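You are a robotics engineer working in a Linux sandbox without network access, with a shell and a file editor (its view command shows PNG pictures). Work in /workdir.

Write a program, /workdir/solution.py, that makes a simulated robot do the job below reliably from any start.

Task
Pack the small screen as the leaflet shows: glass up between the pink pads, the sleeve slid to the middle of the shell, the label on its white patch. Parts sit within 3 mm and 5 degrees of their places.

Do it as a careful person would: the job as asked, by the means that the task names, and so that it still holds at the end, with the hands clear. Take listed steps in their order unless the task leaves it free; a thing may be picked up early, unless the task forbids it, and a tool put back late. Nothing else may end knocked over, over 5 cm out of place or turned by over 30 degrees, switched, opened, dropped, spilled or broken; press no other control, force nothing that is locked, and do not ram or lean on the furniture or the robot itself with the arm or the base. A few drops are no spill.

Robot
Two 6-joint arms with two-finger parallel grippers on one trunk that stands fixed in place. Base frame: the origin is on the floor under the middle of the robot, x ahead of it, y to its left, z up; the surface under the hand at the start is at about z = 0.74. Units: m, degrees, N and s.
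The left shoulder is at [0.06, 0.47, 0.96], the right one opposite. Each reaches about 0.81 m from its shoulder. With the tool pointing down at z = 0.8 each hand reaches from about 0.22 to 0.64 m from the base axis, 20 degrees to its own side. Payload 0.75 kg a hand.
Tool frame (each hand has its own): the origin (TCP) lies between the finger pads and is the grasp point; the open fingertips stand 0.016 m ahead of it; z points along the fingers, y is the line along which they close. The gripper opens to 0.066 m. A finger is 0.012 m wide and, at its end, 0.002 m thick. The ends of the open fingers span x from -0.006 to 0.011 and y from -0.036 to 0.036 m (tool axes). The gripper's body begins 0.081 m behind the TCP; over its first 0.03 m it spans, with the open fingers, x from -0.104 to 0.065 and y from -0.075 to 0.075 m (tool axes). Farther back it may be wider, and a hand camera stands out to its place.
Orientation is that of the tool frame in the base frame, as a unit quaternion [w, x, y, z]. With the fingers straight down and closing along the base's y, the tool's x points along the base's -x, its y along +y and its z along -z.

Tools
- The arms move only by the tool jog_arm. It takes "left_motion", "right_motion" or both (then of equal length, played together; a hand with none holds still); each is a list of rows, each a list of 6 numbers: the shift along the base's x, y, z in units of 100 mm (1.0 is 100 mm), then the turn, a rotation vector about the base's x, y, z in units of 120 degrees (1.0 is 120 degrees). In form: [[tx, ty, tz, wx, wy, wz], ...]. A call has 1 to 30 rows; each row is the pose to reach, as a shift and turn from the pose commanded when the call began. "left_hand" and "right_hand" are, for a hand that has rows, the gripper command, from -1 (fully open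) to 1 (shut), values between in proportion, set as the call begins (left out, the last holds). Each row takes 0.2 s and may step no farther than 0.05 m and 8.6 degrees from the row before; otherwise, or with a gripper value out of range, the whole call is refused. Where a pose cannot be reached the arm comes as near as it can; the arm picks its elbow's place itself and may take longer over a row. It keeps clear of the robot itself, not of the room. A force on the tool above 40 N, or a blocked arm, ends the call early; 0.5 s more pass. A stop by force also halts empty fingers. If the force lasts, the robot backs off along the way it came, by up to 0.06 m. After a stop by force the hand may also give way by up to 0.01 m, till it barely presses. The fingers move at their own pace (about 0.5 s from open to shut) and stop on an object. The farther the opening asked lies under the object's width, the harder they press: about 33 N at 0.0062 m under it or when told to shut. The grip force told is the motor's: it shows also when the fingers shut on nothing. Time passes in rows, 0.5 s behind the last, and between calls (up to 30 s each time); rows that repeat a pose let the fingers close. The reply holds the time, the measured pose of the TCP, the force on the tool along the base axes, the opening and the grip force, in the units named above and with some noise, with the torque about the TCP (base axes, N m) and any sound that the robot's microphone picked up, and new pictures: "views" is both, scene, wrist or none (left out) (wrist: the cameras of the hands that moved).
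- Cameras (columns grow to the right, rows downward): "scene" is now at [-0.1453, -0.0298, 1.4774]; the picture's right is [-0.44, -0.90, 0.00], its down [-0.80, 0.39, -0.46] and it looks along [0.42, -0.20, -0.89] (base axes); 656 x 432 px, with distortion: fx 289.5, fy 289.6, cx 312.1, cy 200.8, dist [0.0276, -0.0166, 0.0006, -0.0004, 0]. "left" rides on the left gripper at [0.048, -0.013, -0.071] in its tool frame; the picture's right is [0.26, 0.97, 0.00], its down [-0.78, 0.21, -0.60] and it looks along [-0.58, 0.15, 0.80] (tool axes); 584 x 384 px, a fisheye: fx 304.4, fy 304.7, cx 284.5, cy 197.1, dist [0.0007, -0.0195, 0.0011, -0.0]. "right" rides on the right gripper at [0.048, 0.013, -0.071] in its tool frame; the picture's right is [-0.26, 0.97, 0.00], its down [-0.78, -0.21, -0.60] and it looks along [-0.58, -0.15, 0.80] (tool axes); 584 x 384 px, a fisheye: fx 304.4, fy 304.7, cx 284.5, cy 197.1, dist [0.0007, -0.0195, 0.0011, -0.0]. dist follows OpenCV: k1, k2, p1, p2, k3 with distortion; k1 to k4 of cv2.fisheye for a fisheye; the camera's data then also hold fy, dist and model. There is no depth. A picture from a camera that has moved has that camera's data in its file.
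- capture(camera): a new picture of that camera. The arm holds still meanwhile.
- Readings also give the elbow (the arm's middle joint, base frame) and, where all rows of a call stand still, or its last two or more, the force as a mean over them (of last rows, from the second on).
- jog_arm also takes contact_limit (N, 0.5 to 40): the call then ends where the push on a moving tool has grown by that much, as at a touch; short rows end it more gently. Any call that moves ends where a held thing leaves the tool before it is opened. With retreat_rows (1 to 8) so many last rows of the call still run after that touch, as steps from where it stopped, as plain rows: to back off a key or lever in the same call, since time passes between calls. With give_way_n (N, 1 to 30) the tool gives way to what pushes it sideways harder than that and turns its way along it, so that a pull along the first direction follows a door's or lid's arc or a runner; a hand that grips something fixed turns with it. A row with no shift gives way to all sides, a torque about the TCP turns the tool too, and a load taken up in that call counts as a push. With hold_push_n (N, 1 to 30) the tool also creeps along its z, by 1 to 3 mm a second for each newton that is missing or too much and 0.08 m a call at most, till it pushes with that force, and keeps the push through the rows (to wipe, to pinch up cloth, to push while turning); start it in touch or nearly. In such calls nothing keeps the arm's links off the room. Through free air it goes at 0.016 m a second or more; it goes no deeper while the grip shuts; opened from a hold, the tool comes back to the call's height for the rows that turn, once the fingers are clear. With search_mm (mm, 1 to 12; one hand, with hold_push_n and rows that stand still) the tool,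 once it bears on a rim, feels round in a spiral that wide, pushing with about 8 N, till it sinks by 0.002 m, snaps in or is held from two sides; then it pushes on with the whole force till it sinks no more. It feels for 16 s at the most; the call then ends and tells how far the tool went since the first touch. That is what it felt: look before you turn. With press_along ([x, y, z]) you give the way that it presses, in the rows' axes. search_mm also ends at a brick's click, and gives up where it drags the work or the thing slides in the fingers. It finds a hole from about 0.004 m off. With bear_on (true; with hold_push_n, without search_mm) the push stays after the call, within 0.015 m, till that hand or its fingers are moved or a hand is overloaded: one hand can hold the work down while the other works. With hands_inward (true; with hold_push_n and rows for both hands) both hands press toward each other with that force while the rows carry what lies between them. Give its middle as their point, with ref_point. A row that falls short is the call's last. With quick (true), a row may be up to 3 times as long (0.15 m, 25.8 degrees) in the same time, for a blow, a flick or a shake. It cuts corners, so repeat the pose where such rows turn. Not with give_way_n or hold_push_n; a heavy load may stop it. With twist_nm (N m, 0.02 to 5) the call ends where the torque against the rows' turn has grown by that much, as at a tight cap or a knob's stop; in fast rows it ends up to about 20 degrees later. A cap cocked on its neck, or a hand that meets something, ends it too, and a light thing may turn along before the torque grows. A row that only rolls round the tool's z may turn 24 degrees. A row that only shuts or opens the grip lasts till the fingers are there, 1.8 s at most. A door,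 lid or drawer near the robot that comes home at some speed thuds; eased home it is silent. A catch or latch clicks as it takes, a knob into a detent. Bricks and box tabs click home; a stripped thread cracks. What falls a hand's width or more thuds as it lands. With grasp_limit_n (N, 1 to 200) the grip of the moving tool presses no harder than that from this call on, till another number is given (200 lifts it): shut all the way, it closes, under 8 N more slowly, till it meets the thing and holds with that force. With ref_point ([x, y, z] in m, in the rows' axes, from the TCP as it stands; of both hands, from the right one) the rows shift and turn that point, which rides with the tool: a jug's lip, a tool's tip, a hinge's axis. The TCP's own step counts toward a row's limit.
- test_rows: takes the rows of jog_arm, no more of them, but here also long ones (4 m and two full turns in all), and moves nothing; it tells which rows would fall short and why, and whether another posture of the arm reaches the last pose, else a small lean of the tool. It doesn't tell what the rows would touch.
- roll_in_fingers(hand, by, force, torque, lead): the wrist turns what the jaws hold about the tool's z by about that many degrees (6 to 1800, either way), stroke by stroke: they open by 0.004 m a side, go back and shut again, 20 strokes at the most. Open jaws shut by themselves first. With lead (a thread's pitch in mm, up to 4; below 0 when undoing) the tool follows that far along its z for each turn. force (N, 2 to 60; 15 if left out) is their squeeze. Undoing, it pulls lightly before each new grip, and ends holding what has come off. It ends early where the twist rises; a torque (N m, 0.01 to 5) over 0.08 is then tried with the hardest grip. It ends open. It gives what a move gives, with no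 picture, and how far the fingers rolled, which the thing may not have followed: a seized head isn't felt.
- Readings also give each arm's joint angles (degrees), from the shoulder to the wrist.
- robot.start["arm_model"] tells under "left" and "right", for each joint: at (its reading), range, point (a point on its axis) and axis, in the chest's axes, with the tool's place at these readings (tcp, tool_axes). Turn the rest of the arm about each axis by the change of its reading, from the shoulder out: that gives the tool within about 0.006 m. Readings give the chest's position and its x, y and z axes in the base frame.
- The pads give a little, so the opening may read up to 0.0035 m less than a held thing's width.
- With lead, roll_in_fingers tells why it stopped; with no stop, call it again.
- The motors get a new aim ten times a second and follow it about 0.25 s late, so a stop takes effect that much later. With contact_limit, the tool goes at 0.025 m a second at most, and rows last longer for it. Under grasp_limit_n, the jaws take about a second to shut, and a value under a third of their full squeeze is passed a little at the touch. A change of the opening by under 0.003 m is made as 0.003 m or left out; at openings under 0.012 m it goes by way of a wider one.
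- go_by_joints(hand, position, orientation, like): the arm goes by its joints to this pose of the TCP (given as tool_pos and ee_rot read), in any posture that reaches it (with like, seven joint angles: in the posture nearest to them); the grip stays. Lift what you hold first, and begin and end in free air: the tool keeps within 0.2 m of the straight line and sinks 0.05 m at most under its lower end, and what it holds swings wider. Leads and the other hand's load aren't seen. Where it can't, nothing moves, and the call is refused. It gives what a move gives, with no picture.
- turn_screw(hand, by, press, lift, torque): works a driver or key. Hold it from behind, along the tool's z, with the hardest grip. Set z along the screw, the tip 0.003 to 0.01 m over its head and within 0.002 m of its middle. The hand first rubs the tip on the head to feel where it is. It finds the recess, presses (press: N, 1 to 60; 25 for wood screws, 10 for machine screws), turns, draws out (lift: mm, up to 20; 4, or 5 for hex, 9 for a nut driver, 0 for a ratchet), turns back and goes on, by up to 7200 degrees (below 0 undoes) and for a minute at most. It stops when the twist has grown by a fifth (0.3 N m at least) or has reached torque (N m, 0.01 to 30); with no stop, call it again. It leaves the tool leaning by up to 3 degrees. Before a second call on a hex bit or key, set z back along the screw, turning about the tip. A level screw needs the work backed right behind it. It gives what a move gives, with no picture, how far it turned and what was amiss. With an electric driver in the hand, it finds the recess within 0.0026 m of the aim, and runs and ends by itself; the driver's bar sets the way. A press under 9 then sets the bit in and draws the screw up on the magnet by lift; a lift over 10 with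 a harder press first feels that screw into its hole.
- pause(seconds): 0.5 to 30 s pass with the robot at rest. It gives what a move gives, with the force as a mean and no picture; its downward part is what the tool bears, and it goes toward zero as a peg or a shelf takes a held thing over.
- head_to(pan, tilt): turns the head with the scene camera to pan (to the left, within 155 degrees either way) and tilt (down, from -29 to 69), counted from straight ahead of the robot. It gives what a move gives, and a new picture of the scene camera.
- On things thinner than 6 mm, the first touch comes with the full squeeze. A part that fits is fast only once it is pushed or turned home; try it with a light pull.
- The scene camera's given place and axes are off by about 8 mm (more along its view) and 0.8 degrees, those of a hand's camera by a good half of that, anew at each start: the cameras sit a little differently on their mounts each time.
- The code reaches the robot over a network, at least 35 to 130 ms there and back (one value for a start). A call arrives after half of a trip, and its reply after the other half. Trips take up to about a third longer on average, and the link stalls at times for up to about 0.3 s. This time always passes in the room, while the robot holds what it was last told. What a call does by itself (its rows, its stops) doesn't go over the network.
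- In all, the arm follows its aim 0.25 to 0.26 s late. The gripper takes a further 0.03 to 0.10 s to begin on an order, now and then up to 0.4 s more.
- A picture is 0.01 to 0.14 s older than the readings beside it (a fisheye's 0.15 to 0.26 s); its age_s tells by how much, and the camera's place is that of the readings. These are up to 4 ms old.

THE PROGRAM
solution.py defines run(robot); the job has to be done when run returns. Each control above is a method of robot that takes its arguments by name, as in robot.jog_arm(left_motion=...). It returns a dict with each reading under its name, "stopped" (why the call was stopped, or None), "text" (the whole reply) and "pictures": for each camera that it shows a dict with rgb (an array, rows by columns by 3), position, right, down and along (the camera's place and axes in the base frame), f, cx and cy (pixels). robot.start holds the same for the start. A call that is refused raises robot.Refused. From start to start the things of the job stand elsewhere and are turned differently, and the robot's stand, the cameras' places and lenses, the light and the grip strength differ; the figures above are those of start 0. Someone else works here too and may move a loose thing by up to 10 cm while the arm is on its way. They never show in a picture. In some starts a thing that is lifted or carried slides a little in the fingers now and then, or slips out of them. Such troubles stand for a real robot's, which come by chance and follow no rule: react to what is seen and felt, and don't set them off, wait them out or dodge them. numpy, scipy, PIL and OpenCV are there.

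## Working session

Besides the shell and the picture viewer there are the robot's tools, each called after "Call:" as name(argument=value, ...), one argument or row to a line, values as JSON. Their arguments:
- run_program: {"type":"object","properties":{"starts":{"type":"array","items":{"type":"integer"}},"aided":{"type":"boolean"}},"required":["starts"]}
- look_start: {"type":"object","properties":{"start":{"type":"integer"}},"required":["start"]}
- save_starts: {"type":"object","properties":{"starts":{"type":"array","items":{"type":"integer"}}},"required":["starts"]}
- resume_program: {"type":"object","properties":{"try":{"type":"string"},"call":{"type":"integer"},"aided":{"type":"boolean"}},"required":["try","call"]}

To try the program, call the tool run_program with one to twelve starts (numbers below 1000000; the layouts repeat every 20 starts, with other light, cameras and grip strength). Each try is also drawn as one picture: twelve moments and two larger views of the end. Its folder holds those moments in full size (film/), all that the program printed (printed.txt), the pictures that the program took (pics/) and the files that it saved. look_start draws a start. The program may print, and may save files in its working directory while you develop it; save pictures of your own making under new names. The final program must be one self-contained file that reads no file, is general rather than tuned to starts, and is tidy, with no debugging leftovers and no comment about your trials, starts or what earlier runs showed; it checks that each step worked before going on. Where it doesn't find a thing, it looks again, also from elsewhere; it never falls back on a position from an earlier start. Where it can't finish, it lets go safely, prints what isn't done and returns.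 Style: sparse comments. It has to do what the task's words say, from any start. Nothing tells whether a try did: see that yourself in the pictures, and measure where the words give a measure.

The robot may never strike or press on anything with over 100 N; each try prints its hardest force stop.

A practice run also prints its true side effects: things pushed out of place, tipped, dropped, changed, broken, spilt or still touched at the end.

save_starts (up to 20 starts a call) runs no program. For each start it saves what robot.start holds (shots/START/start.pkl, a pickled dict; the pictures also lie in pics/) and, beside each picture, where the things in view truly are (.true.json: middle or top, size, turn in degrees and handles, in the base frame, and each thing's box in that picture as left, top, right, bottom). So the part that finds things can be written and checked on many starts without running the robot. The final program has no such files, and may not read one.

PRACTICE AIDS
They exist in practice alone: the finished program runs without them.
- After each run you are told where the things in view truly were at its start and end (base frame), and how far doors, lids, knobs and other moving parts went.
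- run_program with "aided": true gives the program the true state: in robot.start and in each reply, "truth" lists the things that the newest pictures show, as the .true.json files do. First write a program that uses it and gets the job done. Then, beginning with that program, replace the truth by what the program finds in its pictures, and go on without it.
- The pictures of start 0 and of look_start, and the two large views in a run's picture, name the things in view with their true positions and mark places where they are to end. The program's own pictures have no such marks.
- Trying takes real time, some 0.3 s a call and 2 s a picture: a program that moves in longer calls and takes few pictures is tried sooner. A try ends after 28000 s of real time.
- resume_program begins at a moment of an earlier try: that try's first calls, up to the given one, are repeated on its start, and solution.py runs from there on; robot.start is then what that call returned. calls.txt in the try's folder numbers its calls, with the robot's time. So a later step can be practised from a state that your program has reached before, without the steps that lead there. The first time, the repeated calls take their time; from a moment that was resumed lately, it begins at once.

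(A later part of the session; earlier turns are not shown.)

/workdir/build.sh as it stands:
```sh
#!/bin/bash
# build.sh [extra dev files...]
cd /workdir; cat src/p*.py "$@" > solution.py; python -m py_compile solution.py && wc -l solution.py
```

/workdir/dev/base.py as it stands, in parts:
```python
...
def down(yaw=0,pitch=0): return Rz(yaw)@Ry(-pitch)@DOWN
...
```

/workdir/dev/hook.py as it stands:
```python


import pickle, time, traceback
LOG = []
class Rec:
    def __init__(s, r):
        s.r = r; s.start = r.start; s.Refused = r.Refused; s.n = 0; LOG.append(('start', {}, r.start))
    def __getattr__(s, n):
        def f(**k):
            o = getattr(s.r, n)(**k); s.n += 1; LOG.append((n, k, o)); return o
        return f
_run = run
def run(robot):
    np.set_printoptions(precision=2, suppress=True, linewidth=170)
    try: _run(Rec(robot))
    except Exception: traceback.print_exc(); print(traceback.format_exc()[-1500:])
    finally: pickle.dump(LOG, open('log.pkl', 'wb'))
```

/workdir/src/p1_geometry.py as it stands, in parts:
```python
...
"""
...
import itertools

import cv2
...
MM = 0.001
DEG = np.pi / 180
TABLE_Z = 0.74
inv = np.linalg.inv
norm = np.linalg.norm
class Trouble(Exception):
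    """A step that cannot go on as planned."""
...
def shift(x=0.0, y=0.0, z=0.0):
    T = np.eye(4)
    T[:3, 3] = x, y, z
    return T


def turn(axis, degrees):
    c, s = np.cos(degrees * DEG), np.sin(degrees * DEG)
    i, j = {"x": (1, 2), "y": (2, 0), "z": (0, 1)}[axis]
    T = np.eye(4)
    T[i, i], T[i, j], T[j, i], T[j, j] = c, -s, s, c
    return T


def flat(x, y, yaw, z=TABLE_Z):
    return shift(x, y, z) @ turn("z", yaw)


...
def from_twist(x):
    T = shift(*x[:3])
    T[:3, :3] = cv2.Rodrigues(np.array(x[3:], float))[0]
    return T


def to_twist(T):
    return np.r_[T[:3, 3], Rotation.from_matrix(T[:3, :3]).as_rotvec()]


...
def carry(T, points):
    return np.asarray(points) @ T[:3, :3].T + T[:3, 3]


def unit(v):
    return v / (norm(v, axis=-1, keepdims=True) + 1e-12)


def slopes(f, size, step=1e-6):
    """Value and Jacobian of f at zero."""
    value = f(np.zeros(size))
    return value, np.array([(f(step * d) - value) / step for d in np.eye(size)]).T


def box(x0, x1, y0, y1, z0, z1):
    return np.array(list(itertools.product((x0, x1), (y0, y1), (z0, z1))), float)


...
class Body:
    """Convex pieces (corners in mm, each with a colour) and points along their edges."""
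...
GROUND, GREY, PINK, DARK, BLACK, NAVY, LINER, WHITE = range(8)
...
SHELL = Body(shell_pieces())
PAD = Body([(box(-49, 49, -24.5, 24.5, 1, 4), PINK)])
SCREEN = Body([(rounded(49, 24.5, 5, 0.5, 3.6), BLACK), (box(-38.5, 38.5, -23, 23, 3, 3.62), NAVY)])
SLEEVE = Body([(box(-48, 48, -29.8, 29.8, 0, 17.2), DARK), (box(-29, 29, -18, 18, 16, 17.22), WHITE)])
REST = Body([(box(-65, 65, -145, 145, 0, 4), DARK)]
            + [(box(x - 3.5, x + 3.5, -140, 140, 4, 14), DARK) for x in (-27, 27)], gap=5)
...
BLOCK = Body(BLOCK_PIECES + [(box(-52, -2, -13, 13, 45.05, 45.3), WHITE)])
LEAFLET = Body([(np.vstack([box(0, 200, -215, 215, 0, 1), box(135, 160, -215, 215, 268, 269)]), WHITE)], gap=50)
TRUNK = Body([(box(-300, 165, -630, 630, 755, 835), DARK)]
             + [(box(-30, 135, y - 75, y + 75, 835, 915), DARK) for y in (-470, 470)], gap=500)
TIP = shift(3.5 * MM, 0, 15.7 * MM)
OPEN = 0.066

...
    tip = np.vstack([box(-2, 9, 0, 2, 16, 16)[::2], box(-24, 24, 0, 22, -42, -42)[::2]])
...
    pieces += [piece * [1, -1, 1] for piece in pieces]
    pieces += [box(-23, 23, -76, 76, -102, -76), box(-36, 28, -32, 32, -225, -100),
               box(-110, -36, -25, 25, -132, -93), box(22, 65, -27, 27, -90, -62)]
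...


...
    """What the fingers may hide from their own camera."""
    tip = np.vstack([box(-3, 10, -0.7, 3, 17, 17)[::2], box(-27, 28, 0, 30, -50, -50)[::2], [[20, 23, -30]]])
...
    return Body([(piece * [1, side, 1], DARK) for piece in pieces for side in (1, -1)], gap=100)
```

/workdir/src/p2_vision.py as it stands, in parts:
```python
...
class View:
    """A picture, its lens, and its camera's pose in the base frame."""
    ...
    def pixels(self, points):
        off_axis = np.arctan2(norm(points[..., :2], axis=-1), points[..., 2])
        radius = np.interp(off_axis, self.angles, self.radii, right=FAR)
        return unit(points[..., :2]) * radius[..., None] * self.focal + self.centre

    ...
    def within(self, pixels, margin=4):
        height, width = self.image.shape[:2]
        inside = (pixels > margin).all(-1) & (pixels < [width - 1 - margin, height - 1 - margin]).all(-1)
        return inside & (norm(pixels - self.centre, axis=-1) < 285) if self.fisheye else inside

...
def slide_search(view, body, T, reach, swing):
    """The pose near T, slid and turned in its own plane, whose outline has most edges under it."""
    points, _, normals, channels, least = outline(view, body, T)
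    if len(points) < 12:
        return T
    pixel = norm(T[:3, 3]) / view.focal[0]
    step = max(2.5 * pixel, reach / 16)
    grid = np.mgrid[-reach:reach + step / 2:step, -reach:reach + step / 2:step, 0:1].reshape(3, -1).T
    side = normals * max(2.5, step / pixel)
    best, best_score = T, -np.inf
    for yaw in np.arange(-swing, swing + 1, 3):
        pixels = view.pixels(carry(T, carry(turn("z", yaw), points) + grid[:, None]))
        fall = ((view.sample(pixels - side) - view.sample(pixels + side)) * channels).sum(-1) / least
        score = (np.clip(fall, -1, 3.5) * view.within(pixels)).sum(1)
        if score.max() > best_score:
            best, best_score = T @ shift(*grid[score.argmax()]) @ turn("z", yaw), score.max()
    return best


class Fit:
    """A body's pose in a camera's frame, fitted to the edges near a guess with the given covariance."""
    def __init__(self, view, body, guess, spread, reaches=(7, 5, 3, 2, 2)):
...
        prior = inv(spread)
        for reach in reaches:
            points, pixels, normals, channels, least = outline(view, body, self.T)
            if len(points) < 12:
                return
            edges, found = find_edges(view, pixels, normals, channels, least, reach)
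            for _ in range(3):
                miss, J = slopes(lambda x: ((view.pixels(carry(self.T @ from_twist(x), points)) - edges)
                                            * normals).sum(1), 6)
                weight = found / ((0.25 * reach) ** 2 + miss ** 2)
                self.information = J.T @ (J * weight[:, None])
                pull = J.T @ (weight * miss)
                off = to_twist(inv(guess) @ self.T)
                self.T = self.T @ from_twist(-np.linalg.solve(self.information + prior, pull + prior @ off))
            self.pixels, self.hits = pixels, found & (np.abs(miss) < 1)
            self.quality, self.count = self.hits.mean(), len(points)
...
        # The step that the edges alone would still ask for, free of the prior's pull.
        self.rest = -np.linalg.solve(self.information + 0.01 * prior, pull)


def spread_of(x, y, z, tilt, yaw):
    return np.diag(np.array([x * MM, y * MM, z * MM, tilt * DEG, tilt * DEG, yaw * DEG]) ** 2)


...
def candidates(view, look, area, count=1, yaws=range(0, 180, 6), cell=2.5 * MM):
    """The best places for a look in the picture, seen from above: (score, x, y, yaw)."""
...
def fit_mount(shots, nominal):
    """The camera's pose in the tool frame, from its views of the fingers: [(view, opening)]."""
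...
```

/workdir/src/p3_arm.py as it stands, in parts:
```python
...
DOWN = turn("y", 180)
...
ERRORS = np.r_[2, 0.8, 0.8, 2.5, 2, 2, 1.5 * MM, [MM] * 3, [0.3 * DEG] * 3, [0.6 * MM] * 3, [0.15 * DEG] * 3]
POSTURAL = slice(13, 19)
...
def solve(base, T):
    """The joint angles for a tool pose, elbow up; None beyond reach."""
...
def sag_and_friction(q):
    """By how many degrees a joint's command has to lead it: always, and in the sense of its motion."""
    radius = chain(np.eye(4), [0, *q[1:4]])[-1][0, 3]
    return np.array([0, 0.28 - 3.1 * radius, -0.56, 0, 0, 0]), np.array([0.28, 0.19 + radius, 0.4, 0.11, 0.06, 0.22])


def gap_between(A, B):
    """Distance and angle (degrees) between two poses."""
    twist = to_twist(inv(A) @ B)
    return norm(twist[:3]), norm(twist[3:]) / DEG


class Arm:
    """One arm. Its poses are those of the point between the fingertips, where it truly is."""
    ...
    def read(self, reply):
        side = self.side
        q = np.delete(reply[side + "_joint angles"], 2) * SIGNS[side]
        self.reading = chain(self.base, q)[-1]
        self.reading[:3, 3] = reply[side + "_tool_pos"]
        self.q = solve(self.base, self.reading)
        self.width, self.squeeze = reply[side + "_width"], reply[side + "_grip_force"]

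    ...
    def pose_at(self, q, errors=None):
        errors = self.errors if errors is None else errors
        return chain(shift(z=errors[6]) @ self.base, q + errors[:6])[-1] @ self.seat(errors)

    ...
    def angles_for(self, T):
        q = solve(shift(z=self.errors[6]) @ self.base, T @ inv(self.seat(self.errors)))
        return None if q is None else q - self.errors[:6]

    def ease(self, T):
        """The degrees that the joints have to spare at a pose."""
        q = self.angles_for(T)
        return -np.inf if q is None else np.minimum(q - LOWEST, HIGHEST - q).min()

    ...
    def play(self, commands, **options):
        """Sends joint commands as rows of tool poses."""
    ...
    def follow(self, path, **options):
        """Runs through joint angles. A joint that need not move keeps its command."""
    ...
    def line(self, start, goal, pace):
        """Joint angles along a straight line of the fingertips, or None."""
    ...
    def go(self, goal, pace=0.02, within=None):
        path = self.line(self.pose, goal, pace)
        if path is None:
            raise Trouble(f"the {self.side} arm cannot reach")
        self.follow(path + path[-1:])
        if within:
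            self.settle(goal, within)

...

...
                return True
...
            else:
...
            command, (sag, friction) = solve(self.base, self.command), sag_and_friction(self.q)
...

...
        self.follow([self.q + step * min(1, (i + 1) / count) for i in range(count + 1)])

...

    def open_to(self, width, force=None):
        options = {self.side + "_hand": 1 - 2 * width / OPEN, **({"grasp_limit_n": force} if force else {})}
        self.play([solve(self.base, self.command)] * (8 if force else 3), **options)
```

Call:
run_program(
  starts=[1],
)

```text
start 1: the program ran to its end; ended at 273 s after 205 calls; force stops 0; side effects: none; picture: runs/009_start1/film.png
truly, at the start (base frame, m): moulded screen shell middle [0.25, -0.128, 0.747], turned 9.0 degrees; foam pad middle [0.385, 0.027, 0.756], turned 21.0 degrees; small phone screen middle [0.351, 0.116, 0.756], turned 21.0 degrees; foam pad middle [0.316, 0.204, 0.756], turned 21.0 degrees; card sleeve middle [0.394, -0.143, 0.749], turned 5.0 degrees; sleeve label middle [0.437, -0.359, 0.785], turned -2.0 degrees; label block middle [0.464, -0.36, 0.762], turned -92.0 degrees; ribbed pad rest middle [0.351, 0.116, 0.747], turned -69.0 degrees; sleeve leaflet middle [0.615, 0.01, 0.873], turned -92.0 degrees
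truly, at the end (base frame, m): moulded screen shell middle [0.25, -0.128, 0.747], turned 9.0 degrees; foam pad middle [0.385, 0.027, 0.756], turned 21.0 degrees; small phone screen middle [0.351, 0.116, 0.756], turned 21.0 degrees; foam pad middle [0.316, 0.204, 0.756], turned 21.0 degrees; card sleeve middle [0.394, -0.143, 0.749], turned 5.0 degrees; sleeve label middle [0.437, -0.359, 0.785], turned -2.0 degrees; label block middle [0.464, -0.36, 0.762], turned -92.0 degrees; sealed ampelvo carton middle [0.717, 0.435, 0.791], turned -93.0 degrees; sealed ampelvo carton middle [0.723, 0.57, 0.791], turned -88.0 degrees
.24 z 0.92
left 2 0.03 1 0.9 first [-0.07  0.87 -0.3 ] ang 0.49
left 2 0.004 2 1.9 0.1 first [ 0.04 -1.2   1.49] ang 0.21
    nudge radial -0.60 tang -0.82 z 1.32
left 3 0.03 3 1.9 1.8 0.9 first [ 0.93  0.26 -1.6 ] ang 0.22
left 3 0.004 7 1.7 0.4 3.4 1.1 0.4 0.5 0.4 first [ 0.75 -0.42  1.41] ang 0.25
    nudge radial -0.77 tang 0.14 z 0.30
left 4 0.03 2 2.0 0.9 first [ 1.27 -0.74  1.38] ang 0.34
left 4 0.004 6 2.0 0.6 1.1 0.5 1.2 0.4 first [1.52 0.82 1.  ] ang 0.22
    nudge radial 0.08 tang -0.62 z 0.64
left 5 0.03 2 1.5 0.7 first [-0.37  0.38  1.41] ang 0.41
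left 5 0.004 21 2.0 3.1 1.2 1.2 0.5 1.7 1.1 1.3 2.2 2.9 1.0 1.8 2.3 3.1 2.7 1.0 2.1 1.4 1.0 1.6 0.9 first [-0.06  0.    2.  ] ang 0.11
    nudge radial -0.71 tang 0.94 z 2.11
left 6 0.03 3 1.6 1.2 0.8 first [0.85 0.2  1.38] ang 0.30
left 6 0.004 2 2.5 0.4 first [ 0.13 -0.5   2.5 ] ang 0.41
    nudge radial -1.63 tang -0.06 z 1.39
left 7 0.03 1 0.9 first [ 0.1  -0.05  0.89] ang 0.30
left 7 0.004 5 1.2 1.1 2.1 0.8 0.2 first [-0.01  0.33  1.11] ang 0.32
    nudge radial 0.46 tang 0.10 z 1.01
right 0 0.03 2 1.3 0.6 first [ 0.04 -0.51  1.2 ] ang 0.27
right 0 0.004 2 1.5 0.3 first [0.24 0.57 1.4 ] ang 0.23
    nudge radial 0.29 tang 0.10 z 1.63
right 1 0.03 4 1.0 1.9 2.0 0.9 first [-0.77  0.14 -0.68] ang 0.48
right 1 0.004 3 1.4 0.5 0.3 first [1.07 0.7  0.5 ] ang 0.29
    nudge radial 2.04 tang -0.01 z 1.51
right 2 0.03 1 0.6 first [ 0.35 -0.39  0.19] ang 0.56
right 2 0.004 21 1.8 1.4 1.5 2.3 2.1 0.5 1.7 0.8 1.8 0.5 1.0 1.1 1.0 0.7 1.2 0.8 1.0 0.6 1.0 1.0 0.8 first [-0.01  1.25  1.28] ang 0.38
    nudge radial 1.48 tang -0.45 z 0.92
right 3 0.03 1 0.9 first [-0.62  0.71  0.01] ang 0.12
right 3 0.004 10 1.0 0.7 0.8 1.1 1.4 1.9 1.4 0.6 0.4 0.4 first [0.05 0.55 0.79] ang 0.11
    nudge radial 1.16 tang -0.54 z 0.52
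right 4 0.03 3 1.5 1.4 0.5 first [ 0.72 -0.97  0.91] ang 0.17
right 4 0.004 13 2.6 0.6 1.6 1.6 2.6 0.9 0.7 1.3 0.7 1.3 1.4 0.8 0.2 first [-0.47  0.79  2.39] ang 0.26
    nudge radial 0.14 tang 0.32 z 2.01
right 5 0.03 3 6.9 1.6 0.5 first [ 3.61  5.82 -1.09] ang 0.22
right 5 0.004 2 1.7 0.3 first [0.7  0.99 1.21] ang 0.10
    nudge radial 1.04 tang 0.52 z 0.89
right 6 0.03 2 2.7 0.8 first [ 0.56  2.6  -0.5 ] ang 0.43
right 6 0.004 8 1.0 1.0 1.1 0.6 0.6 2.2 0.6 0.4 first [0.12 0.03 0.98] ang 0.22
    nudge radial 1.14 tang -0.05 z 1.12
right 7 0.03 2 1.9 0.6 first [1.35 0.54 1.21] ang 0.27
right 7 0.004 6 1.1 1.4 1.2 1.1 0.5 0.4 first [0.47 0.37 0.91] ang 0.33
    nudge radial 0.32 tang -0.09 z 1.00
```

```bash
cd /workdir; python - <<'E'
s=open('src/p3_arm.py').read()
a=s.index('    def step_to(')
s=s[:a]+'''    def levers(self):
        """How the fingertips move for each degree of the three big joints."""
        return slopes(lambda d: self.pose_at(self.q + np.r_[d, 0, 0, 0])[:3, 3], 3)[1]

    def settle(self, goal, across, along=None, way=(0, 0, 1)):
        """Creeps to a pose in free air, within the given errors across and along a direction."""
        for _ in range(30):
            off, angle = (goal - self.pose)[:3, 3], gap_between(self.pose, goal)[1]
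            ahead = off @ way
            aside = off - ahead * np.array(way)
            if norm(aside) < across and abs(ahead) < (along or across) and angle < 0.7:
                return True
            # The wrist moves in jerks, so it rests once its angle is right.
            if angle < 0.6:
                off = aside if abs(ahead) < 0.5 * (along or across) else off
                miss = np.r_[np.linalg.solve(self.levers(), off), 0, 0, 0]
            else:
                miss = self.angles_for(goal) - self.q
            miss[np.abs(miss) < [0.03, 0.03, 0.04, 0.25, 0.25, 0.25]] = 0
            command, (sag, friction) = solve(self.base, self.command), sag_and_friction(self.q)
            slack = np.maximum(0.75 * friction - np.sign(miss) * (command - self.q - sag), 0)
            self.play([command + 0.75 * miss + np.sign(miss) * slack] * 2)
        return False

    def sink(self, depth):
        """Lowers the hand by the shoulder alone, which keeps it on a smooth arc."""
        step = np.array([0, -depth / self.levers()[2, 1], 0, 0, 0, 0])
        count = int(abs(depth) / (1.5 * MM)) + 1
        self.follow([self.q + step * min(1, (i + 1) / count) for i in range(count + 1)])

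    def enter(self, gate, within, depth):
        """Passes down through a pose that leaves little room to the sides."""
        self.go(shift(z=2.5 * MM) @ gate, 0.006)
        way = unit(self.levers()[:, 1])
        self.settle(shift(*way * 2 * MM / way[2]) @ gate, within, 0.8 * MM, way)
        self.sink(self.pose[2, 3] - gate[2, 3] + depth)

    def open_to(self, width, force=None):
        options = {self.side + "_hand": 1 - 2 * width / OPEN, **({"grasp_limit_n": force} if force else {})}
        self.play([solve(self.base, self.command)] * (8 if force else 3), **options)
'''
open('src/p3_arm.py','w').write(s)
s=open('src/p1_geometry.py').read()
s=s.replace('import itertools\n','import functools\nimport itertools\n')
s=s.replace('''def hand_body(width, gap=12):
    """The gripper in its tool frame."""''','''@functools.lru_cache(None)
def hand_body(opening):
    """The gripper about its fingertips, for an opening in mm."""''')
s=s.replace('''    pieces = [piece + [0, width / MM / 2, 0] for piece in (tip, box(-25, 30, 0, 26, -78, -36))]''','''    pieces = [piece + [0, opening / 2, 0] for piece in (tip, box(-25, 30, 0, 26, -78, -36))]''')
s=s.replace('''    return Body([(piece, DARK) for piece in pieces], gap)''','''    return Body([(piece - TIP[:3, 3] / MM, DARK) for piece in pieces], gap=14)''')
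s=s.replace('''def finger_shade(width):''','''@functools.lru_cache(None)
def finger_shade(opening):''')
s=s.replace('''    pieces = [piece + [0, width / MM / 2, 0] for piece in (tip, box(-20, 30, 0, 42, -80, -32))]''','''    pieces = [piece + [0, opening / 2, 0] for piece in (tip, box(-20, 30, 0, 42, -80, -32))]''')
open('src/p1_geometry.py','w').write(s)
E
cat > src/p4_world.py <<'E'


# ---------------------------------------------------------------- what is known of the room

TABLE_AREA = (0.17, 0.76, -0.66, 0.62)
KINDS = {"rest": REST, "pad": PAD, "screen": SCREEN, "shell": SHELL, "sleeve": SLEEVE, "block": BLOCK}


class Thing:
    def __init__(self, name, kind, slot):
        self.name, self.look, self.body, self.slot = name, kind, KINDS[kind], slot
        self.thin = kind in ("pad", "screen")
        self.pose = None


class World:
    """A Kalman filter over both arms' errors and the things' poses, and moves that keep clear of them."""

    def __init__(self, robot):
        self.robot = robot
        self.left, self.right = self.arms = [Arm(robot, side) for side in ("left", "right")]
        size = len(ERRORS)
        for i, arm in enumerate(self.arms):
            arm.slot = np.arange(size) + i * size
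        names = ("rest", "block", "first pad", "second pad", "screen", "shell", "sleeve")
        self.things = {name: Thing(name, name.split()[-1], np.arange(6) + 2 * size + 6 * i)
                       for i, name in enumerate(names)}
        self.cov = np.diag(np.r_[ERRORS, ERRORS, np.ones(6 * len(names))] ** 2)
        self.fixed = [(TRUNK, np.eye(4))]

    def put(self, thing, pose, spread):
        thing.pose = pose
        self.cov[thing.slot] = self.cov[:, thing.slot] = 0
        self.cov[np.ix_(thing.slot, thing.slot)] = spread

    def loosen(self, thing, by):
        """Allows for a thing having slid by so many millimetres and degrees."""
        self.cov[np.ix_(thing.slot, thing.slot)] += spread_of(by, by, 0, 0, by)

    def lying(self, *but):
        return [t for t in self.things.values()
                if t.pose is not None and t not in but and all(t is not arm.held for arm in self.arms)]

    def bodies(self, arm, *but):
        """Everything with a known shape, apart from an arm and what it holds."""
        found = self.fixed + [(t.body, t.pose) for t in self.lying(*but)]
        for other in self.arms:
            if other is not arm:
                found.append((hand_body(round(other.width / MM)), other.pose))
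                found += [(other.held.body, other.pose @ other.grip)] if other.held else []
        return found

    # ------------------------------------------------------------ seeing

    def picture(self, arm):
        distance, angle = gap_between(arm.last_look, arm.pose)
        kept, slot = np.exp(-distance / 0.15 - angle / 60), arm.slot[POSTURAL]
        arm.errors[POSTURAL] *= kept
        self.cov[slot] *= kept
        self.cov[:, slot] *= kept
        self.cov[slot, slot] += (1 - kept ** 2) * ERRORS[POSTURAL] ** 2
        arm.last_look = arm.pose
        return arm.picture()

    def aim(self, view, arm, thing):
        """Prepares a view for looking at one thing: its camera's pose and what stands in the way."""
        view.pose = arm.pose @ arm.camera
        bodies = self.bodies(arm, thing) + [(finger_shade(round(arm.width / MM)), arm.pose @ inv(TIP))]
        if arm.held and arm.held is not thing:
            bodies.append((arm.held.body, arm.pose @ arm.grip))
        view.blockers = [(body, inv(view.pose) @ T) for body, T in bodies]

    def relative(self, arm, thing, x):
        camera = arm.pose_at(arm.q, arm.errors + x[:-6]) @ arm.camera
        return inv(camera) @ thing.pose @ from_twist(x[-6:])

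    def expect(self, arm, thing):
        """A thing's pose in the camera, and how uncertain that is."""
        slots = np.r_[arm.slot, thing.slot]
        guess = self.relative(arm, thing, np.zeros(len(slots)))
        _, H = slopes(lambda x: to_twist(inv(guess) @ self.relative(arm, thing, x)), len(slots))
        return guess, H @ self.cov[np.ix_(slots, slots)] @ H.T

    def absorb(self, arm, thing, fit, limit=np.inf):
        """Takes a fit into the filter, unless it disagrees with it beyond the limit."""
        slots, measured = np.r_[arm.slot, thing.slot], fit.T @ from_twist(fit.rest)
        ray = inv(measured)[:3, 3]
        noise = 4 * inv(fit.information + inv(spread_of(300, 300, 300, 100, 100))) + spread_of(0.1, 0.1, 0.1, 0.15, 0.1)
        noise[:3, :3] += 0.003 ** 2 * np.outer(ray, ray)
        x = np.zeros(len(self.cov))
        for _ in range(3):
            miss, H = slopes(lambda d: to_twist(inv(measured) @ self.relative(arm, thing, x[slots] + d)), len(slots))
            S = H @ self.cov[np.ix_(slots, slots)] @ H.T + noise
            gain, news = self.cov[:, slots] @ H.T @ inv(S), H @ x[slots] - miss
            x = gain @ news
        self.surprise = news @ inv(S) @ news
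        if self.surprise > limit:
            return False
        self.cov -= gain @ S @ gain.T
        self.cov = (self.cov + self.cov.T) / 2
        for each in self.arms:
            each.errors = each.errors + x[each.slot]
        for each in self.things.values():
            if each.pose is not None:
                each.pose = each.pose @ from_twist(x[each.slot])
        return True

    def track(self, view, arm, thing):
        """Measures a thing where it is expected."""
        guess, spread = self.expect(arm, thing)
        if np.sqrt(spread[0, 0] + spread[1, 1]) > 10 * MM:
            return False
        spread = 4 * spread + spread_of(1, 1, 0.5, 0.5, 1)
        if spread[0, 0] + spread[1, 1] > (3 * MM) ** 2:
            guess = slide_search(view, thing.body, guess, 10 * MM, 6)
        fit = Fit(view, thing.body, guess, spread)
        return fit.good and self.absorb(arm, thing, fit, 40)

    def search(self, view, arm, thing, area):
        """Looks for a thing anywhere in an area."""
        yaws = range(-90, 91, 6) if thing.look == "block" else range(0, 180, 6)
        for score, x, y, yaw in candidates(view, thing.look, area, 3, yaws):
            taken = any(t.look == thing.look and norm(t.pose[:2, 3] - (x, y)) < 0.03 for t in self.lying(thing))
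            if score < 0.4 or taken:
                continue
            pose = flat(x, y, yaw, TABLE_Z + thing.thin * 0.009)
            guess = slide_search(view, thing.body, inv(view.pose) @ pose, 10 * MM, 6)
            fit = Fit(view, thing.body, guess, spread_of(8, 8, 8, 5, 6), (9, 7, 5, 3, 2, 2))
            if fit.good:
                self.put(thing, pose, spread_of(50, 50, *((10, 8) if thing.thin else (0.1, 0.05)), 20))
                return self.absorb(arm, thing, fit)
        return False

    def look(self, arm, *wanted):
        """Takes a picture and measures what it shows. Tells whether the wanted things were among it."""
        view, missing = self.picture(arm), []
        for thing in self.lying(*wanted) + list(wanted):
            self.aim(view, arm, thing)
            if thing.pose is not None:
                middle = carry(inv(view.pose), thing.pose[:3, 3])
                near = norm(middle) < 0.3 and view.within(view.pixels(middle), -60)
                if (near or thing in wanted) and self.track(view, arm, thing):
                    continue
            if thing in wanted and not self.search(view, arm, thing, self.around(arm.pose, 0.2)):
                missing.append(thing)
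        self.view = view
        return not missing

    @staticmethod
    def around(T, reach):
        return T[0, 3] - reach, T[0, 3] + reach, T[1, 3] - reach, T[1, 3] + reach

    def calibrate(self, arm):
        """Finds the camera's seat from the fingers in its pictures."""
        for yaw in (0, 40, -40):
            arm.go(turn("z", 0) @ self.parking(arm) @ turn("z", yaw), 0.04)
            shots = []
            for width in (0.045, 0.02, OPEN):
                arm.open_to(width)
                shots.insert(0, (arm.picture(), arm.width))
            mount, quality = fit_mount(shots, arm.given_mount)
            if quality > 0.7:
                arm.mount = mount
                return
        raise Trouble(f"the {arm.side} camera does not show its fingers")

    # ------------------------------------------------------------ moving

    @staticmethod
    def parking(arm):
        return shift(0.27, np.sign(arm.base[1, 3]) * 0.03, 0.01) @ arm.base @ DOWN

    def room(self, arm, T, width=None, but=(), bodies=None):
        """The clearance that a hand, with its load, has to spare at a pose."""
        hand = hand_body(round((arm.width if width is None else width) / MM))
        local = np.vstack([hand.points, hand.corners])
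        need = np.minimum(0.1 * norm(local * [1, 0, 1], axis=1) - 0.5 * MM, 0.01)
        if arm.held and arm.held not in but:
            load = carry(arm.grip, arm.held.body.points[::3])
            local, need = np.vstack([local, load]), np.r_[need, np.full(len(load), 4 * MM)]
        points = carry(T, local)
        spare = (points[:, 2] - TABLE_Z - need).min() + MM
        for body, there in self.bodies(arm, *but) if bodies is None else bodies:
            if body.distance(there, T[:3, 3]) < 0.28:
                spare = min(spare, (body.distance(there, points) - need).min(), hand.distance(T, carry(there, body.corners)).min())
        return spare

    def fits(self, arm, T, width=None, but=()):
        return arm.ease(T) > 2 and self.room(arm, T, width, but) > 0

    def travel(self, arm, goal, pace=0.04):
        """Goes up as far as needed, across, and down."""
        start = arm.pose
        for height in TABLE_Z + np.array([0.0, 0.02, 0.032, 0.05, 0.075, 0.11, 0.16, 0.22]):
            ends = [shift(z=max(height - T[2, 3], 0)) @ T for T in (start, goal)]
            path = arm.line(*ends, 0.025)
            if path and all(self.room(arm, T) > 3 * MM and arm.ease(T) > -4 for T in [ends[0], *map(arm.pose_at, path)]):
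                for T in ends + [goal]:
                    if max(np.multiply(gap_between(arm.pose, T), (1 / MM, 4))) > 3:
                        arm.go(T, pace)
                return
        raise Trouble(f"the {arm.side} arm has no free way")

    def park(self, arm):
        self.travel(arm, self.parking(arm))

    def viewpoint(self, arm, point, height, yaw):
        """A pose in reach, near the given yaw, from which a point is seen between the fingers."""
        outward = np.arctan2(*(point - arm.base[:3, 3])[1::-1]) / DEG
        for lean, swing in itertools.product((0, 15, 30, 45), (0, 30, -30, 60, -60, 90, -90)):
            T = (shift(*point) @ turn("z", outward) @ turn("y", -lean) @ turn("z", yaw + swing - outward)
                 @ shift(-0.35 * height, 0, height) @ DOWN)
            if arm.ease(T) > 4 and self.room(arm, T) > 0.015:
                return T
        return None

    def view_from(self, arm, point, height, yaw, *wanted):
        T = self.viewpoint(arm, point, height, yaw)
        if T is None:
            return False
        self.travel(arm, T)
        return self.look(arm, *wanted)

    def nearest_arm(self, T):
        return min(self.arms, key=lambda arm: norm((T - arm.base)[:2, 3]))

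    def survey(self):
        """Rough places of all things, from the head's camera."""
        view = View(self.robot.head_to(pan=0, tilt=52)["pictures"]["scene"])
        view.blockers = [(body, inv(view.pose) @ T) for body, T in self.bodies(None, *self.things.values())]
        if len(self.fixed) == 1:
            _, x, y, yaw = candidates(view, "leaflet", (0.4, 0.76, -0.4, 0.4), 1, range(-72, 73, 4), 5 * MM)[0]
            self.fixed.append((LEAFLET, flat(x, y, yaw)))
            view.blockers.append((LEAFLET, inv(view.pose) @ flat(x, y, yaw)))
        self.scene = view
E
cat >> src/p2_vision.py <<'E'
E
python - <<'E'
s=open('/workdir/src/p2_vision.py').read()
s=s.replace('''        self.T, self.quality, self.count, self.information = guess, 0.0, 0, np.zeros((6, 6))''','''        self.T, self.good, self.quality, self.count = guess, False, 0.0, 0''')
s=s.replace('''            if len(points) < 12:
                self.quality, self.count = 0.0, 0
                return''','''            if len(points) < 12:
                return''')
s=s.replace('''        # The step that the edges''','''        self.good = self.quality > 0.65 and self.count > 30
        # The step that the edges''')
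open('/workdir/src/p2_vision.py','w').write(s)
E
cat > dev/x1.py <<'E'


def run(robot):
    w=World(robot)
    for a in w.arms: w.calibrate(a); print(a.side,to_twist(inv(a.given_mount)@a.mount)*[1e3,1e3,1e3,57,57,57])
    w.survey()
    robot.head_to(pan=0,tilt=62)
    robot.head_to(pan=0,tilt=42)
E
./build.sh dev/x1.py dev/hook.py
```

```text
906 solution.py
```

Call:
run_program(
  starts=[0,1,2,3,4,5,6,7,8,9],
)

```text
start 0: the program ran to its end; ended at 23 s after 19 calls; force stops 0; side effects: none; picture: runs/010_start0/film.png
truly, at the start (base frame, m): moulded screen shell middle [0.388, -0.142, 0.747], turned -178.0 degrees; foam pad middle [0.439, 0.03, 0.756], turned 17.0 degrees; small phone screen middle [0.41, 0.121, 0.756], turned 17.0 degrees; foam pad middle [0.382, 0.211, 0.756], turned 17.0 degrees; card sleeve middle [0.432, -0.275, 0.749], turned -21.0 degrees; sleeve label middle [0.295, -0.397, 0.785], turned 20.0 degrees; ribbed pad rest middle [0.41, 0.121, 0.747], turned -73.0 degrees; label block middle [0.32, -0.388, 0.762], turned -70.0 degrees; sleeve leaflet middle [0.68, -0.005, 0.873], turned -80.0 degrees
truly, at the end (base frame, m): moulded screen shell middle [0.388, -0.142, 0.747], turned -178.0 degrees; foam pad middle [0.439, 0.03, 0.756], turned 17.0 degrees; small phone screen middle [0.41, 0.121, 0.756], turned 17.0 degrees; foam pad middle [0.382, 0.211, 0.756], turned 17.0 degrees; card sleeve middle [0.432, -0.275, 0.749], turned -21.0 degrees; sleeve label middle [0.295, -0.397, 0.785], turned 20.0 degrees; label block middle [0.32, -0.388, 0.762], turned -70.0 degrees
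left [-2.27 -1.07  4.34 -0.1   0.35  0.27]
right [ 0.54 -0.89  1.67 -0.12 -0.42 -0.22]

start 1: the program ran to its end; ended at 23 s after 19 calls; force stops 0; side effects: none; picture: runs/010_start1/film.png
truly, at the start (base frame, m): moulded screen shell middle [0.25, -0.128, 0.747], turned 9.0 degrees; foam pad middle [0.385, 0.027, 0.756], turned 21.0 degrees; small phone screen middle [0.351, 0.116, 0.756], turned 21.0 degrees; foam pad middle [0.316, 0.204, 0.756], turned 21.0 degrees; card sleeve middle [0.394, -0.143, 0.749], turned 5.0 degrees; sleeve label middle [0.437, -0.359, 0.785], turned -2.0 degrees; label block middle [0.464, -0.36, 0.762], turned -92.0 degrees; ribbed pad rest middle [0.351, 0.116, 0.747], turned -69.0 degrees; sleeve leaflet middle [0.615, 0.01, 0.873], turned -92.0 degrees
truly, at the end (base frame, m): moulded screen shell middle [0.25, -0.128, 0.747], turned 9.0 degrees; foam pad middle [0.385, 0.027, 0.756], turned 21.0 degrees; small phone screen middle [0.351, 0.116, 0.756], turned 21.0 degrees; foam pad middle [0.316, 0.204, 0.756], turned 21.0 degrees; card sleeve middle [0.394, -0.143, 0.749], turned 5.0 degrees; sleeve label middle [0.437, -0.359, 0.785], turned -2.0 degrees; label block middle [0.464, -0.36, 0.762], turned -92.0 degrees; sealed ampelvo carton middle [0.717, 0.435, 0.791], turned -93.0 degrees; sealed ampelvo carton middle [0.723, 0.57, 0.791], turned -88.0 degrees
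left [  5.82   3.17 -10.59   0.01   0.08   0.47]
right [ 1.86 -1.55  0.99  0.38  0.49  0.27]

start 2: the program ran to its end; ended at 23 s after 19 calls; force stops 0; side effects: none; picture: runs/010_start2/film.png
truly, at the start (base frame, m): moulded screen shell middle [0.364, -0.063, 0.747], turned -175.0 degrees; foam pad middle [0.393, 0.128, 0.756], turned -22.0 degrees; small phone screen middle [0.427, 0.216, 0.756], turned -22.0 degrees; foam pad middle [0.462, 0.305, 0.756], turned -22.0 degrees; card sleeve middle [0.43, -0.239, 0.749], turned -26.0 degrees; sleeve label middle [0.416, -0.428, 0.785], turned 11.0 degrees; label block middle [0.442, -0.423, 0.762], turned -79.0 degrees; ribbed pad rest middle [0.427, 0.216, 0.747], turned -112.0 degrees; sleeve leaflet middle [0.689, -0.028, 0.873], turned -86.0 degrees
truly, at the end (base frame, m): moulded screen shell middle [0.364, -0.063, 0.747], turned -175.0 degrees; foam pad middle [0.393, 0.128, 0.756], turned -22.0 degrees; small phone screen middle [0.427, 0.216, 0.756], turned -22.0 degrees; foam pad middle [0.462, 0.305, 0.756], turned -22.0 degrees; card sleeve middle [0.43, -0.239, 0.749], turned -26.0 degrees; sleeve label middle [0.416, -0.428, 0.785], turned 11.0 degrees; label block middle [0.442, -0.423, 0.762], turned -79.0 degrees; ribbed pad rest middle [0.427, 0.216, 0.747], turned -112.0 degrees
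left [ 0.52 -3.2   0.77 -0.36 -0.02  0.5 ]
right [ 2.1  -1.47  1.49  0.    0.17  0.33]

start 3: the program ran to its end; ended at 23 s after 19 calls; force stops 0; side effects: none; picture: runs/010_start3/film.png
truly, at the start (base frame, m): moulded screen shell middle [0.489, 0.019, 0.747], turned -139.0 degrees; foam pad middle [0.376, 0.192, 0.756], turned -3.0 degrees; small phone screen middle [0.38, 0.287, 0.756], turned -3.0 degrees; foam pad middle [0.385, 0.382, 0.756], turned -3.0 degrees; card sleeve middle [0.377, -0.137, 0.749], turned 142.0 degrees; sleeve label middle [0.567, -0.33, 0.785], turned 8.0 degrees; ribbed pad rest middle [0.38, 0.287, 0.747], turned -93.0 degrees; label block middle [0.594, -0.326, 0.762], turned -82.0 degrees
truly, at the end (base frame, m): moulded screen shell middle [0.489, 0.019, 0.747], turned -139.0 degrees; foam pad middle [0.376, 0.192, 0.756], turned -3.0 degrees; small phone screen middle [0.38, 0.287, 0.756], turned -3.0 degrees; foam pad middle [0.385, 0.382, 0.756], turned -3.0 degrees; card sleeve middle [0.377, -0.137, 0.749], turned 142.0 degrees; sleeve label middle [0.567, -0.33, 0.785], turned 8.0 degrees; ribbed pad rest middle [0.38, 0.287, 0.747], turned -93.0 degrees; label block middle [0.594, -0.326, 0.762], turned -82.0 degrees
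left [ 0.9  -2.63 -7.11  0.27 -0.07 -0.11]
right [-1.92  4.39 -0.83  0.46  0.24 -0.5 ]

start 4: the program ran to its end; ended at 22 s after 19 calls; force stops 0; side effects: none; picture: runs/010_start4/film.png
truly, at the start (base frame, m): moulded screen shell middle [0.437, -0.071, 0.747], turned -48.0 degrees; foam pad middle [0.436, 0.07, 0.756], turned 12.0 degrees; small phone screen middle [0.416, 0.162, 0.756], turned 12.0 degrees; foam pad middle [0.395, 0.255, 0.756], turned 12.0 degrees; card sleeve middle [0.284, -0.12, 0.749], turned -118.0 degrees; sleeve label middle [0.31, -0.373, 0.785], turned -10.0 degrees; label block middle [0.337, -0.378, 0.762], turned -100.0 degrees; ribbed pad rest middle [0.416, 0.162, 0.747], turned -78.0 degrees; sleeve leaflet middle [0.672, -0.158, 0.873], turned -77.0 degrees
truly, at the end (base frame, m): moulded screen shell middle [0.437, -0.071, 0.747], turned -48.0 degrees; foam pad middle [0.436, 0.07, 0.756], turned 12.0 degrees; small phone screen middle [0.416, 0.162, 0.756], turned 12.0 degrees; foam pad middle [0.395, 0.255, 0.756], turned 12.0 degrees; card sleeve middle [0.284, -0.12, 0.749], turned -118.0 degrees; sleeve label middle [0.31, -0.373, 0.785], turned -10.0 degrees; label block middle [0.337, -0.378, 0.762], turned -100.0 degrees; ribbed pad rest middle [0.416, 0.162, 0.747], turned -78.0 degrees
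left [ -3.89  -5.03 -11.02   0.61   0.63   0.12]
right [ 3.33  3.95 -2.61 -0.29  0.06 -0.51]

start 5: the program ran to its end; ended at 22 s after 19 calls; force stops 0; side effects: none; picture: runs/010_start5/film.png
truly, at the start (base frame, m): moulded screen shell middle [0.44, -0.028, 0.747], turned 22.0 degrees; foam pad middle [0.417, 0.123, 0.756], turned -1.0 degrees; small phone screen middle [0.419, 0.218, 0.756], turned -1.0 degrees; foam pad middle [0.421, 0.313, 0.756], turned -1.0 degrees; card sleeve middle [0.353, -0.157, 0.749], turned -28.0 degrees; sleeve label middle [0.397, -0.411, 0.785], turned 7.0 degrees; ribbed pad rest middle [0.419, 0.218, 0.747], turned -91.0 degrees; label block middle [0.423, -0.408, 0.762], turned -83.0 degrees; sleeve leaflet middle [0.666, 0.079, 0.873], turned -81.0 degrees
truly, at the end (base frame, m): moulded screen shell middle [0.44, -0.028, 0.747], turned 22.0 degrees; foam pad middle [0.417, 0.123, 0.756], turned -1.0 degrees; small phone screen middle [0.419, 0.218, 0.756], turned -1.0 degrees; foam pad middle [0.421, 0.313, 0.756], turned -1.0 degrees; card sleeve middle [0.353, -0.157, 0.749], turned -28.0 degrees; sleeve label middle [0.397, -0.411, 0.785], turned 7.0 degrees; label block middle [0.423, -0.408, 0.762], turned -83.0 degrees; ribbed pad rest middle [0.419, 0.218, 0.747], turned -91.0 degrees
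left [-3.53  0.98  2.85 -0.05  0.25 -0.31]
right [ 6.49 -1.16 -5.31 -0.18 -0.21 -0.1 ]

start 6: the program ran to its end; ended at 21 s after 19 calls; force stops 0; side effects: none; picture: runs/010_start6/film.png
truly, at the start (base frame, m): moulded screen shell middle [0.348, -0.098, 0.747], turned 144.0 degrees; foam pad middle [0.326, 0.077, 0.756], turned -14.0 degrees; small phone screen middle [0.349, 0.17, 0.756], turned -14.0 degrees; foam pad middle [0.372, 0.262, 0.756], turned -14.0 degrees; card sleeve middle [0.454, -0.276, 0.749], turned -82.0 degrees; sleeve label middle [0.307, -0.394, 0.785], turned 1.0 degrees; label block middle [0.334, -0.393, 0.762], turned -89.0 degrees; ribbed pad rest middle [0.349, 0.17, 0.747], turned -104.0 degrees; sleeve leaflet middle [0.614, -0.058, 0.873], turned -92.0 degrees
truly, at the end (base frame, m): moulded screen shell middle [0.348, -0.098, 0.747], turned 144.0 degrees; foam pad middle [0.326, 0.077, 0.756], turned -14.0 degrees; small phone screen middle [0.349, 0.17, 0.756], turned -14.0 degrees; foam pad middle [0.372, 0.262, 0.756], turned -14.0 degrees; card sleeve middle [0.454, -0.276, 0.749], turned -82.0 degrees; sleeve label middle [0.307, -0.394, 0.785], turned 1.0 degrees; label block middle [0.334, -0.393, 0.762], turned -89.0 degrees; ribbed pad rest middle [0.349, 0.17, 0.747], turned -104.0 degrees
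left [-2.04 -0.16 -6.7   0.12  0.3  -0.33]
right [-0.56 -0.34 -7.5  -0.03 -0.33 -0.12]

start 7: the program ran to its end; ended at 23 s after 19 calls; force stops 0; side effects: none; picture: runs/010_start7/film.png
truly, at the start (base frame, m): moulded screen shell middle [0.358, 0.054, 0.747], turned 158.0 degrees; foam pad middle [0.374, 0.223, 0.756], turned -4.0 degrees; small phone screen middle [0.381, 0.318, 0.756], turned -4.0 degrees; foam pad middle [0.388, 0.412, 0.756], turned -4.0 degrees; card sleeve middle [0.335, -0.092, 0.749], turned 146.0 degrees; sleeve label middle [0.463, -0.233, 0.785], turned 38.0 degrees; ribbed pad rest middle [0.381, 0.318, 0.747], turned -94.0 degrees; sleeve leaflet middle [0.593, 0.11, 0.873], turned -95.0 degrees; label block middle [0.484, -0.216, 0.762], turned -52.0 degrees
truly, at the end (base frame, m): moulded screen shell middle [0.358, 0.054, 0.747], turned 158.0 degrees; foam pad middle [0.374, 0.223, 0.756], turned -4.0 degrees; small phone screen middle [0.381, 0.318, 0.756], turned -4.0 degrees; foam pad middle [0.388, 0.412, 0.756], turned -4.0 degrees; card sleeve middle [0.335, -0.092, 0.749], turned 146.0 degrees; sleeve label middle [0.463, -0.233, 0.785], turned 38.0 degrees; ribbed pad rest middle [0.381, 0.318, 0.747], turned -94.0 degrees; label block middle [0.484, -0.216, 0.762], turned -52.0 degrees
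left [-4.55 -2.44 -6.81 -0.02  0.22  0.13]
right [-2.53  3.13  4.43  0.32  0.03  0.32]

start 8: the program ran to its end; ended at 23 s after 19 calls; force stops 0; side effects: none; picture: runs/010_start8/film.png
truly, at the start (base frame, m): moulded screen shell middle [0.25, 0.096, 0.747], turned -78.0 degrees; foam pad middle [0.32, 0.265, 0.756], turned 27.0 degrees; small phone screen middle [0.277, 0.35, 0.756], turned 27.0 degrees; foam pad middle [0.234, 0.434, 0.756], turned 27.0 degrees; card sleeve middle [0.352, -0.092, 0.749], turned 32.0 degrees; sleeve label middle [0.446, -0.285, 0.785], turned 5.0 degrees; ribbed pad rest middle [0.277, 0.35, 0.747], turned -63.0 degrees; sleeve leaflet middle [0.596, 0.151, 0.873], turned -89.0 degrees; label block middle [0.473, -0.283, 0.762], turned -85.0 degrees
truly, at the end (base frame, m): moulded screen shell middle [0.25, 0.096, 0.747], turned -78.0 degrees; foam pad middle [0.32, 0.265, 0.756], turned 27.0 degrees; small phone screen middle [0.277, 0.35, 0.756], turned 27.0 degrees; foam pad middle [0.234, 0.434, 0.756], turned 27.0 degrees; card sleeve middle [0.352, -0.092, 0.749], turned 32.0 degrees; sleeve label middle [0.446, -0.285, 0.785], turned 5.0 degrees; ribbed pad rest middle [0.277, 0.35, 0.747], turned -63.0 degrees; label block middle [0.473, -0.283, 0.762], turned -85.0 degrees; sealed ampelvo carton middle [0.717, 0.535, 0.791], turned -93.0 degrees
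left [ 0.69  2.66 10.   -0.23  0.07  0.44]
right [-3.53  4.48 -8.53 -0.28 -0.38  0.09]

start 9: the program ran to its end; ended at 23 s after 19 calls; force stops 0; side effects: none; picture: runs/010_start9/film.png
truly, at the start (base frame, m): moulded screen shell middle [0.453, -0.025, 0.747], turned -167.0 degrees; foam pad middle [0.508, 0.13, 0.756], turned -50.0 degrees; small phone screen middle [0.581, 0.192, 0.756], turned -50.0 degrees; foam pad middle [0.653, 0.253, 0.756], turned -50.0 degrees; card sleeve middle [0.325, -0.16, 0.749], turned -142.0 degrees; sleeve label middle [0.339, -0.321, 0.785], turned -11.0 degrees; label block middle [0.365, -0.327, 0.762], turned -101.0 degrees; sleeve leaflet middle [0.64, -0.161, 0.873], turned -140.0 degrees
truly, at the end (base frame, m): moulded screen shell middle [0.453, -0.025, 0.747], turned -167.0 degrees; foam pad middle [0.508, 0.13, 0.756], turned -50.0 degrees; small phone screen middle [0.581, 0.192, 0.756], turned -50.0 degrees; foam pad middle [0.653, 0.253, 0.756], turned -50.0 degrees; card sleeve middle [0.325, -0.16, 0.749], turned -142.0 degrees; sleeve label middle [0.339, -0.321, 0.785], turned -11.0 degrees; label block middle [0.365, -0.327, 0.762], turned -101.0 degrees
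left [ 1.86 -1.56 -9.48 -0.03  0.36  0.42]
right [ 1.56 -0.53 -1.11 -0.34  0.12 -0.39]
```

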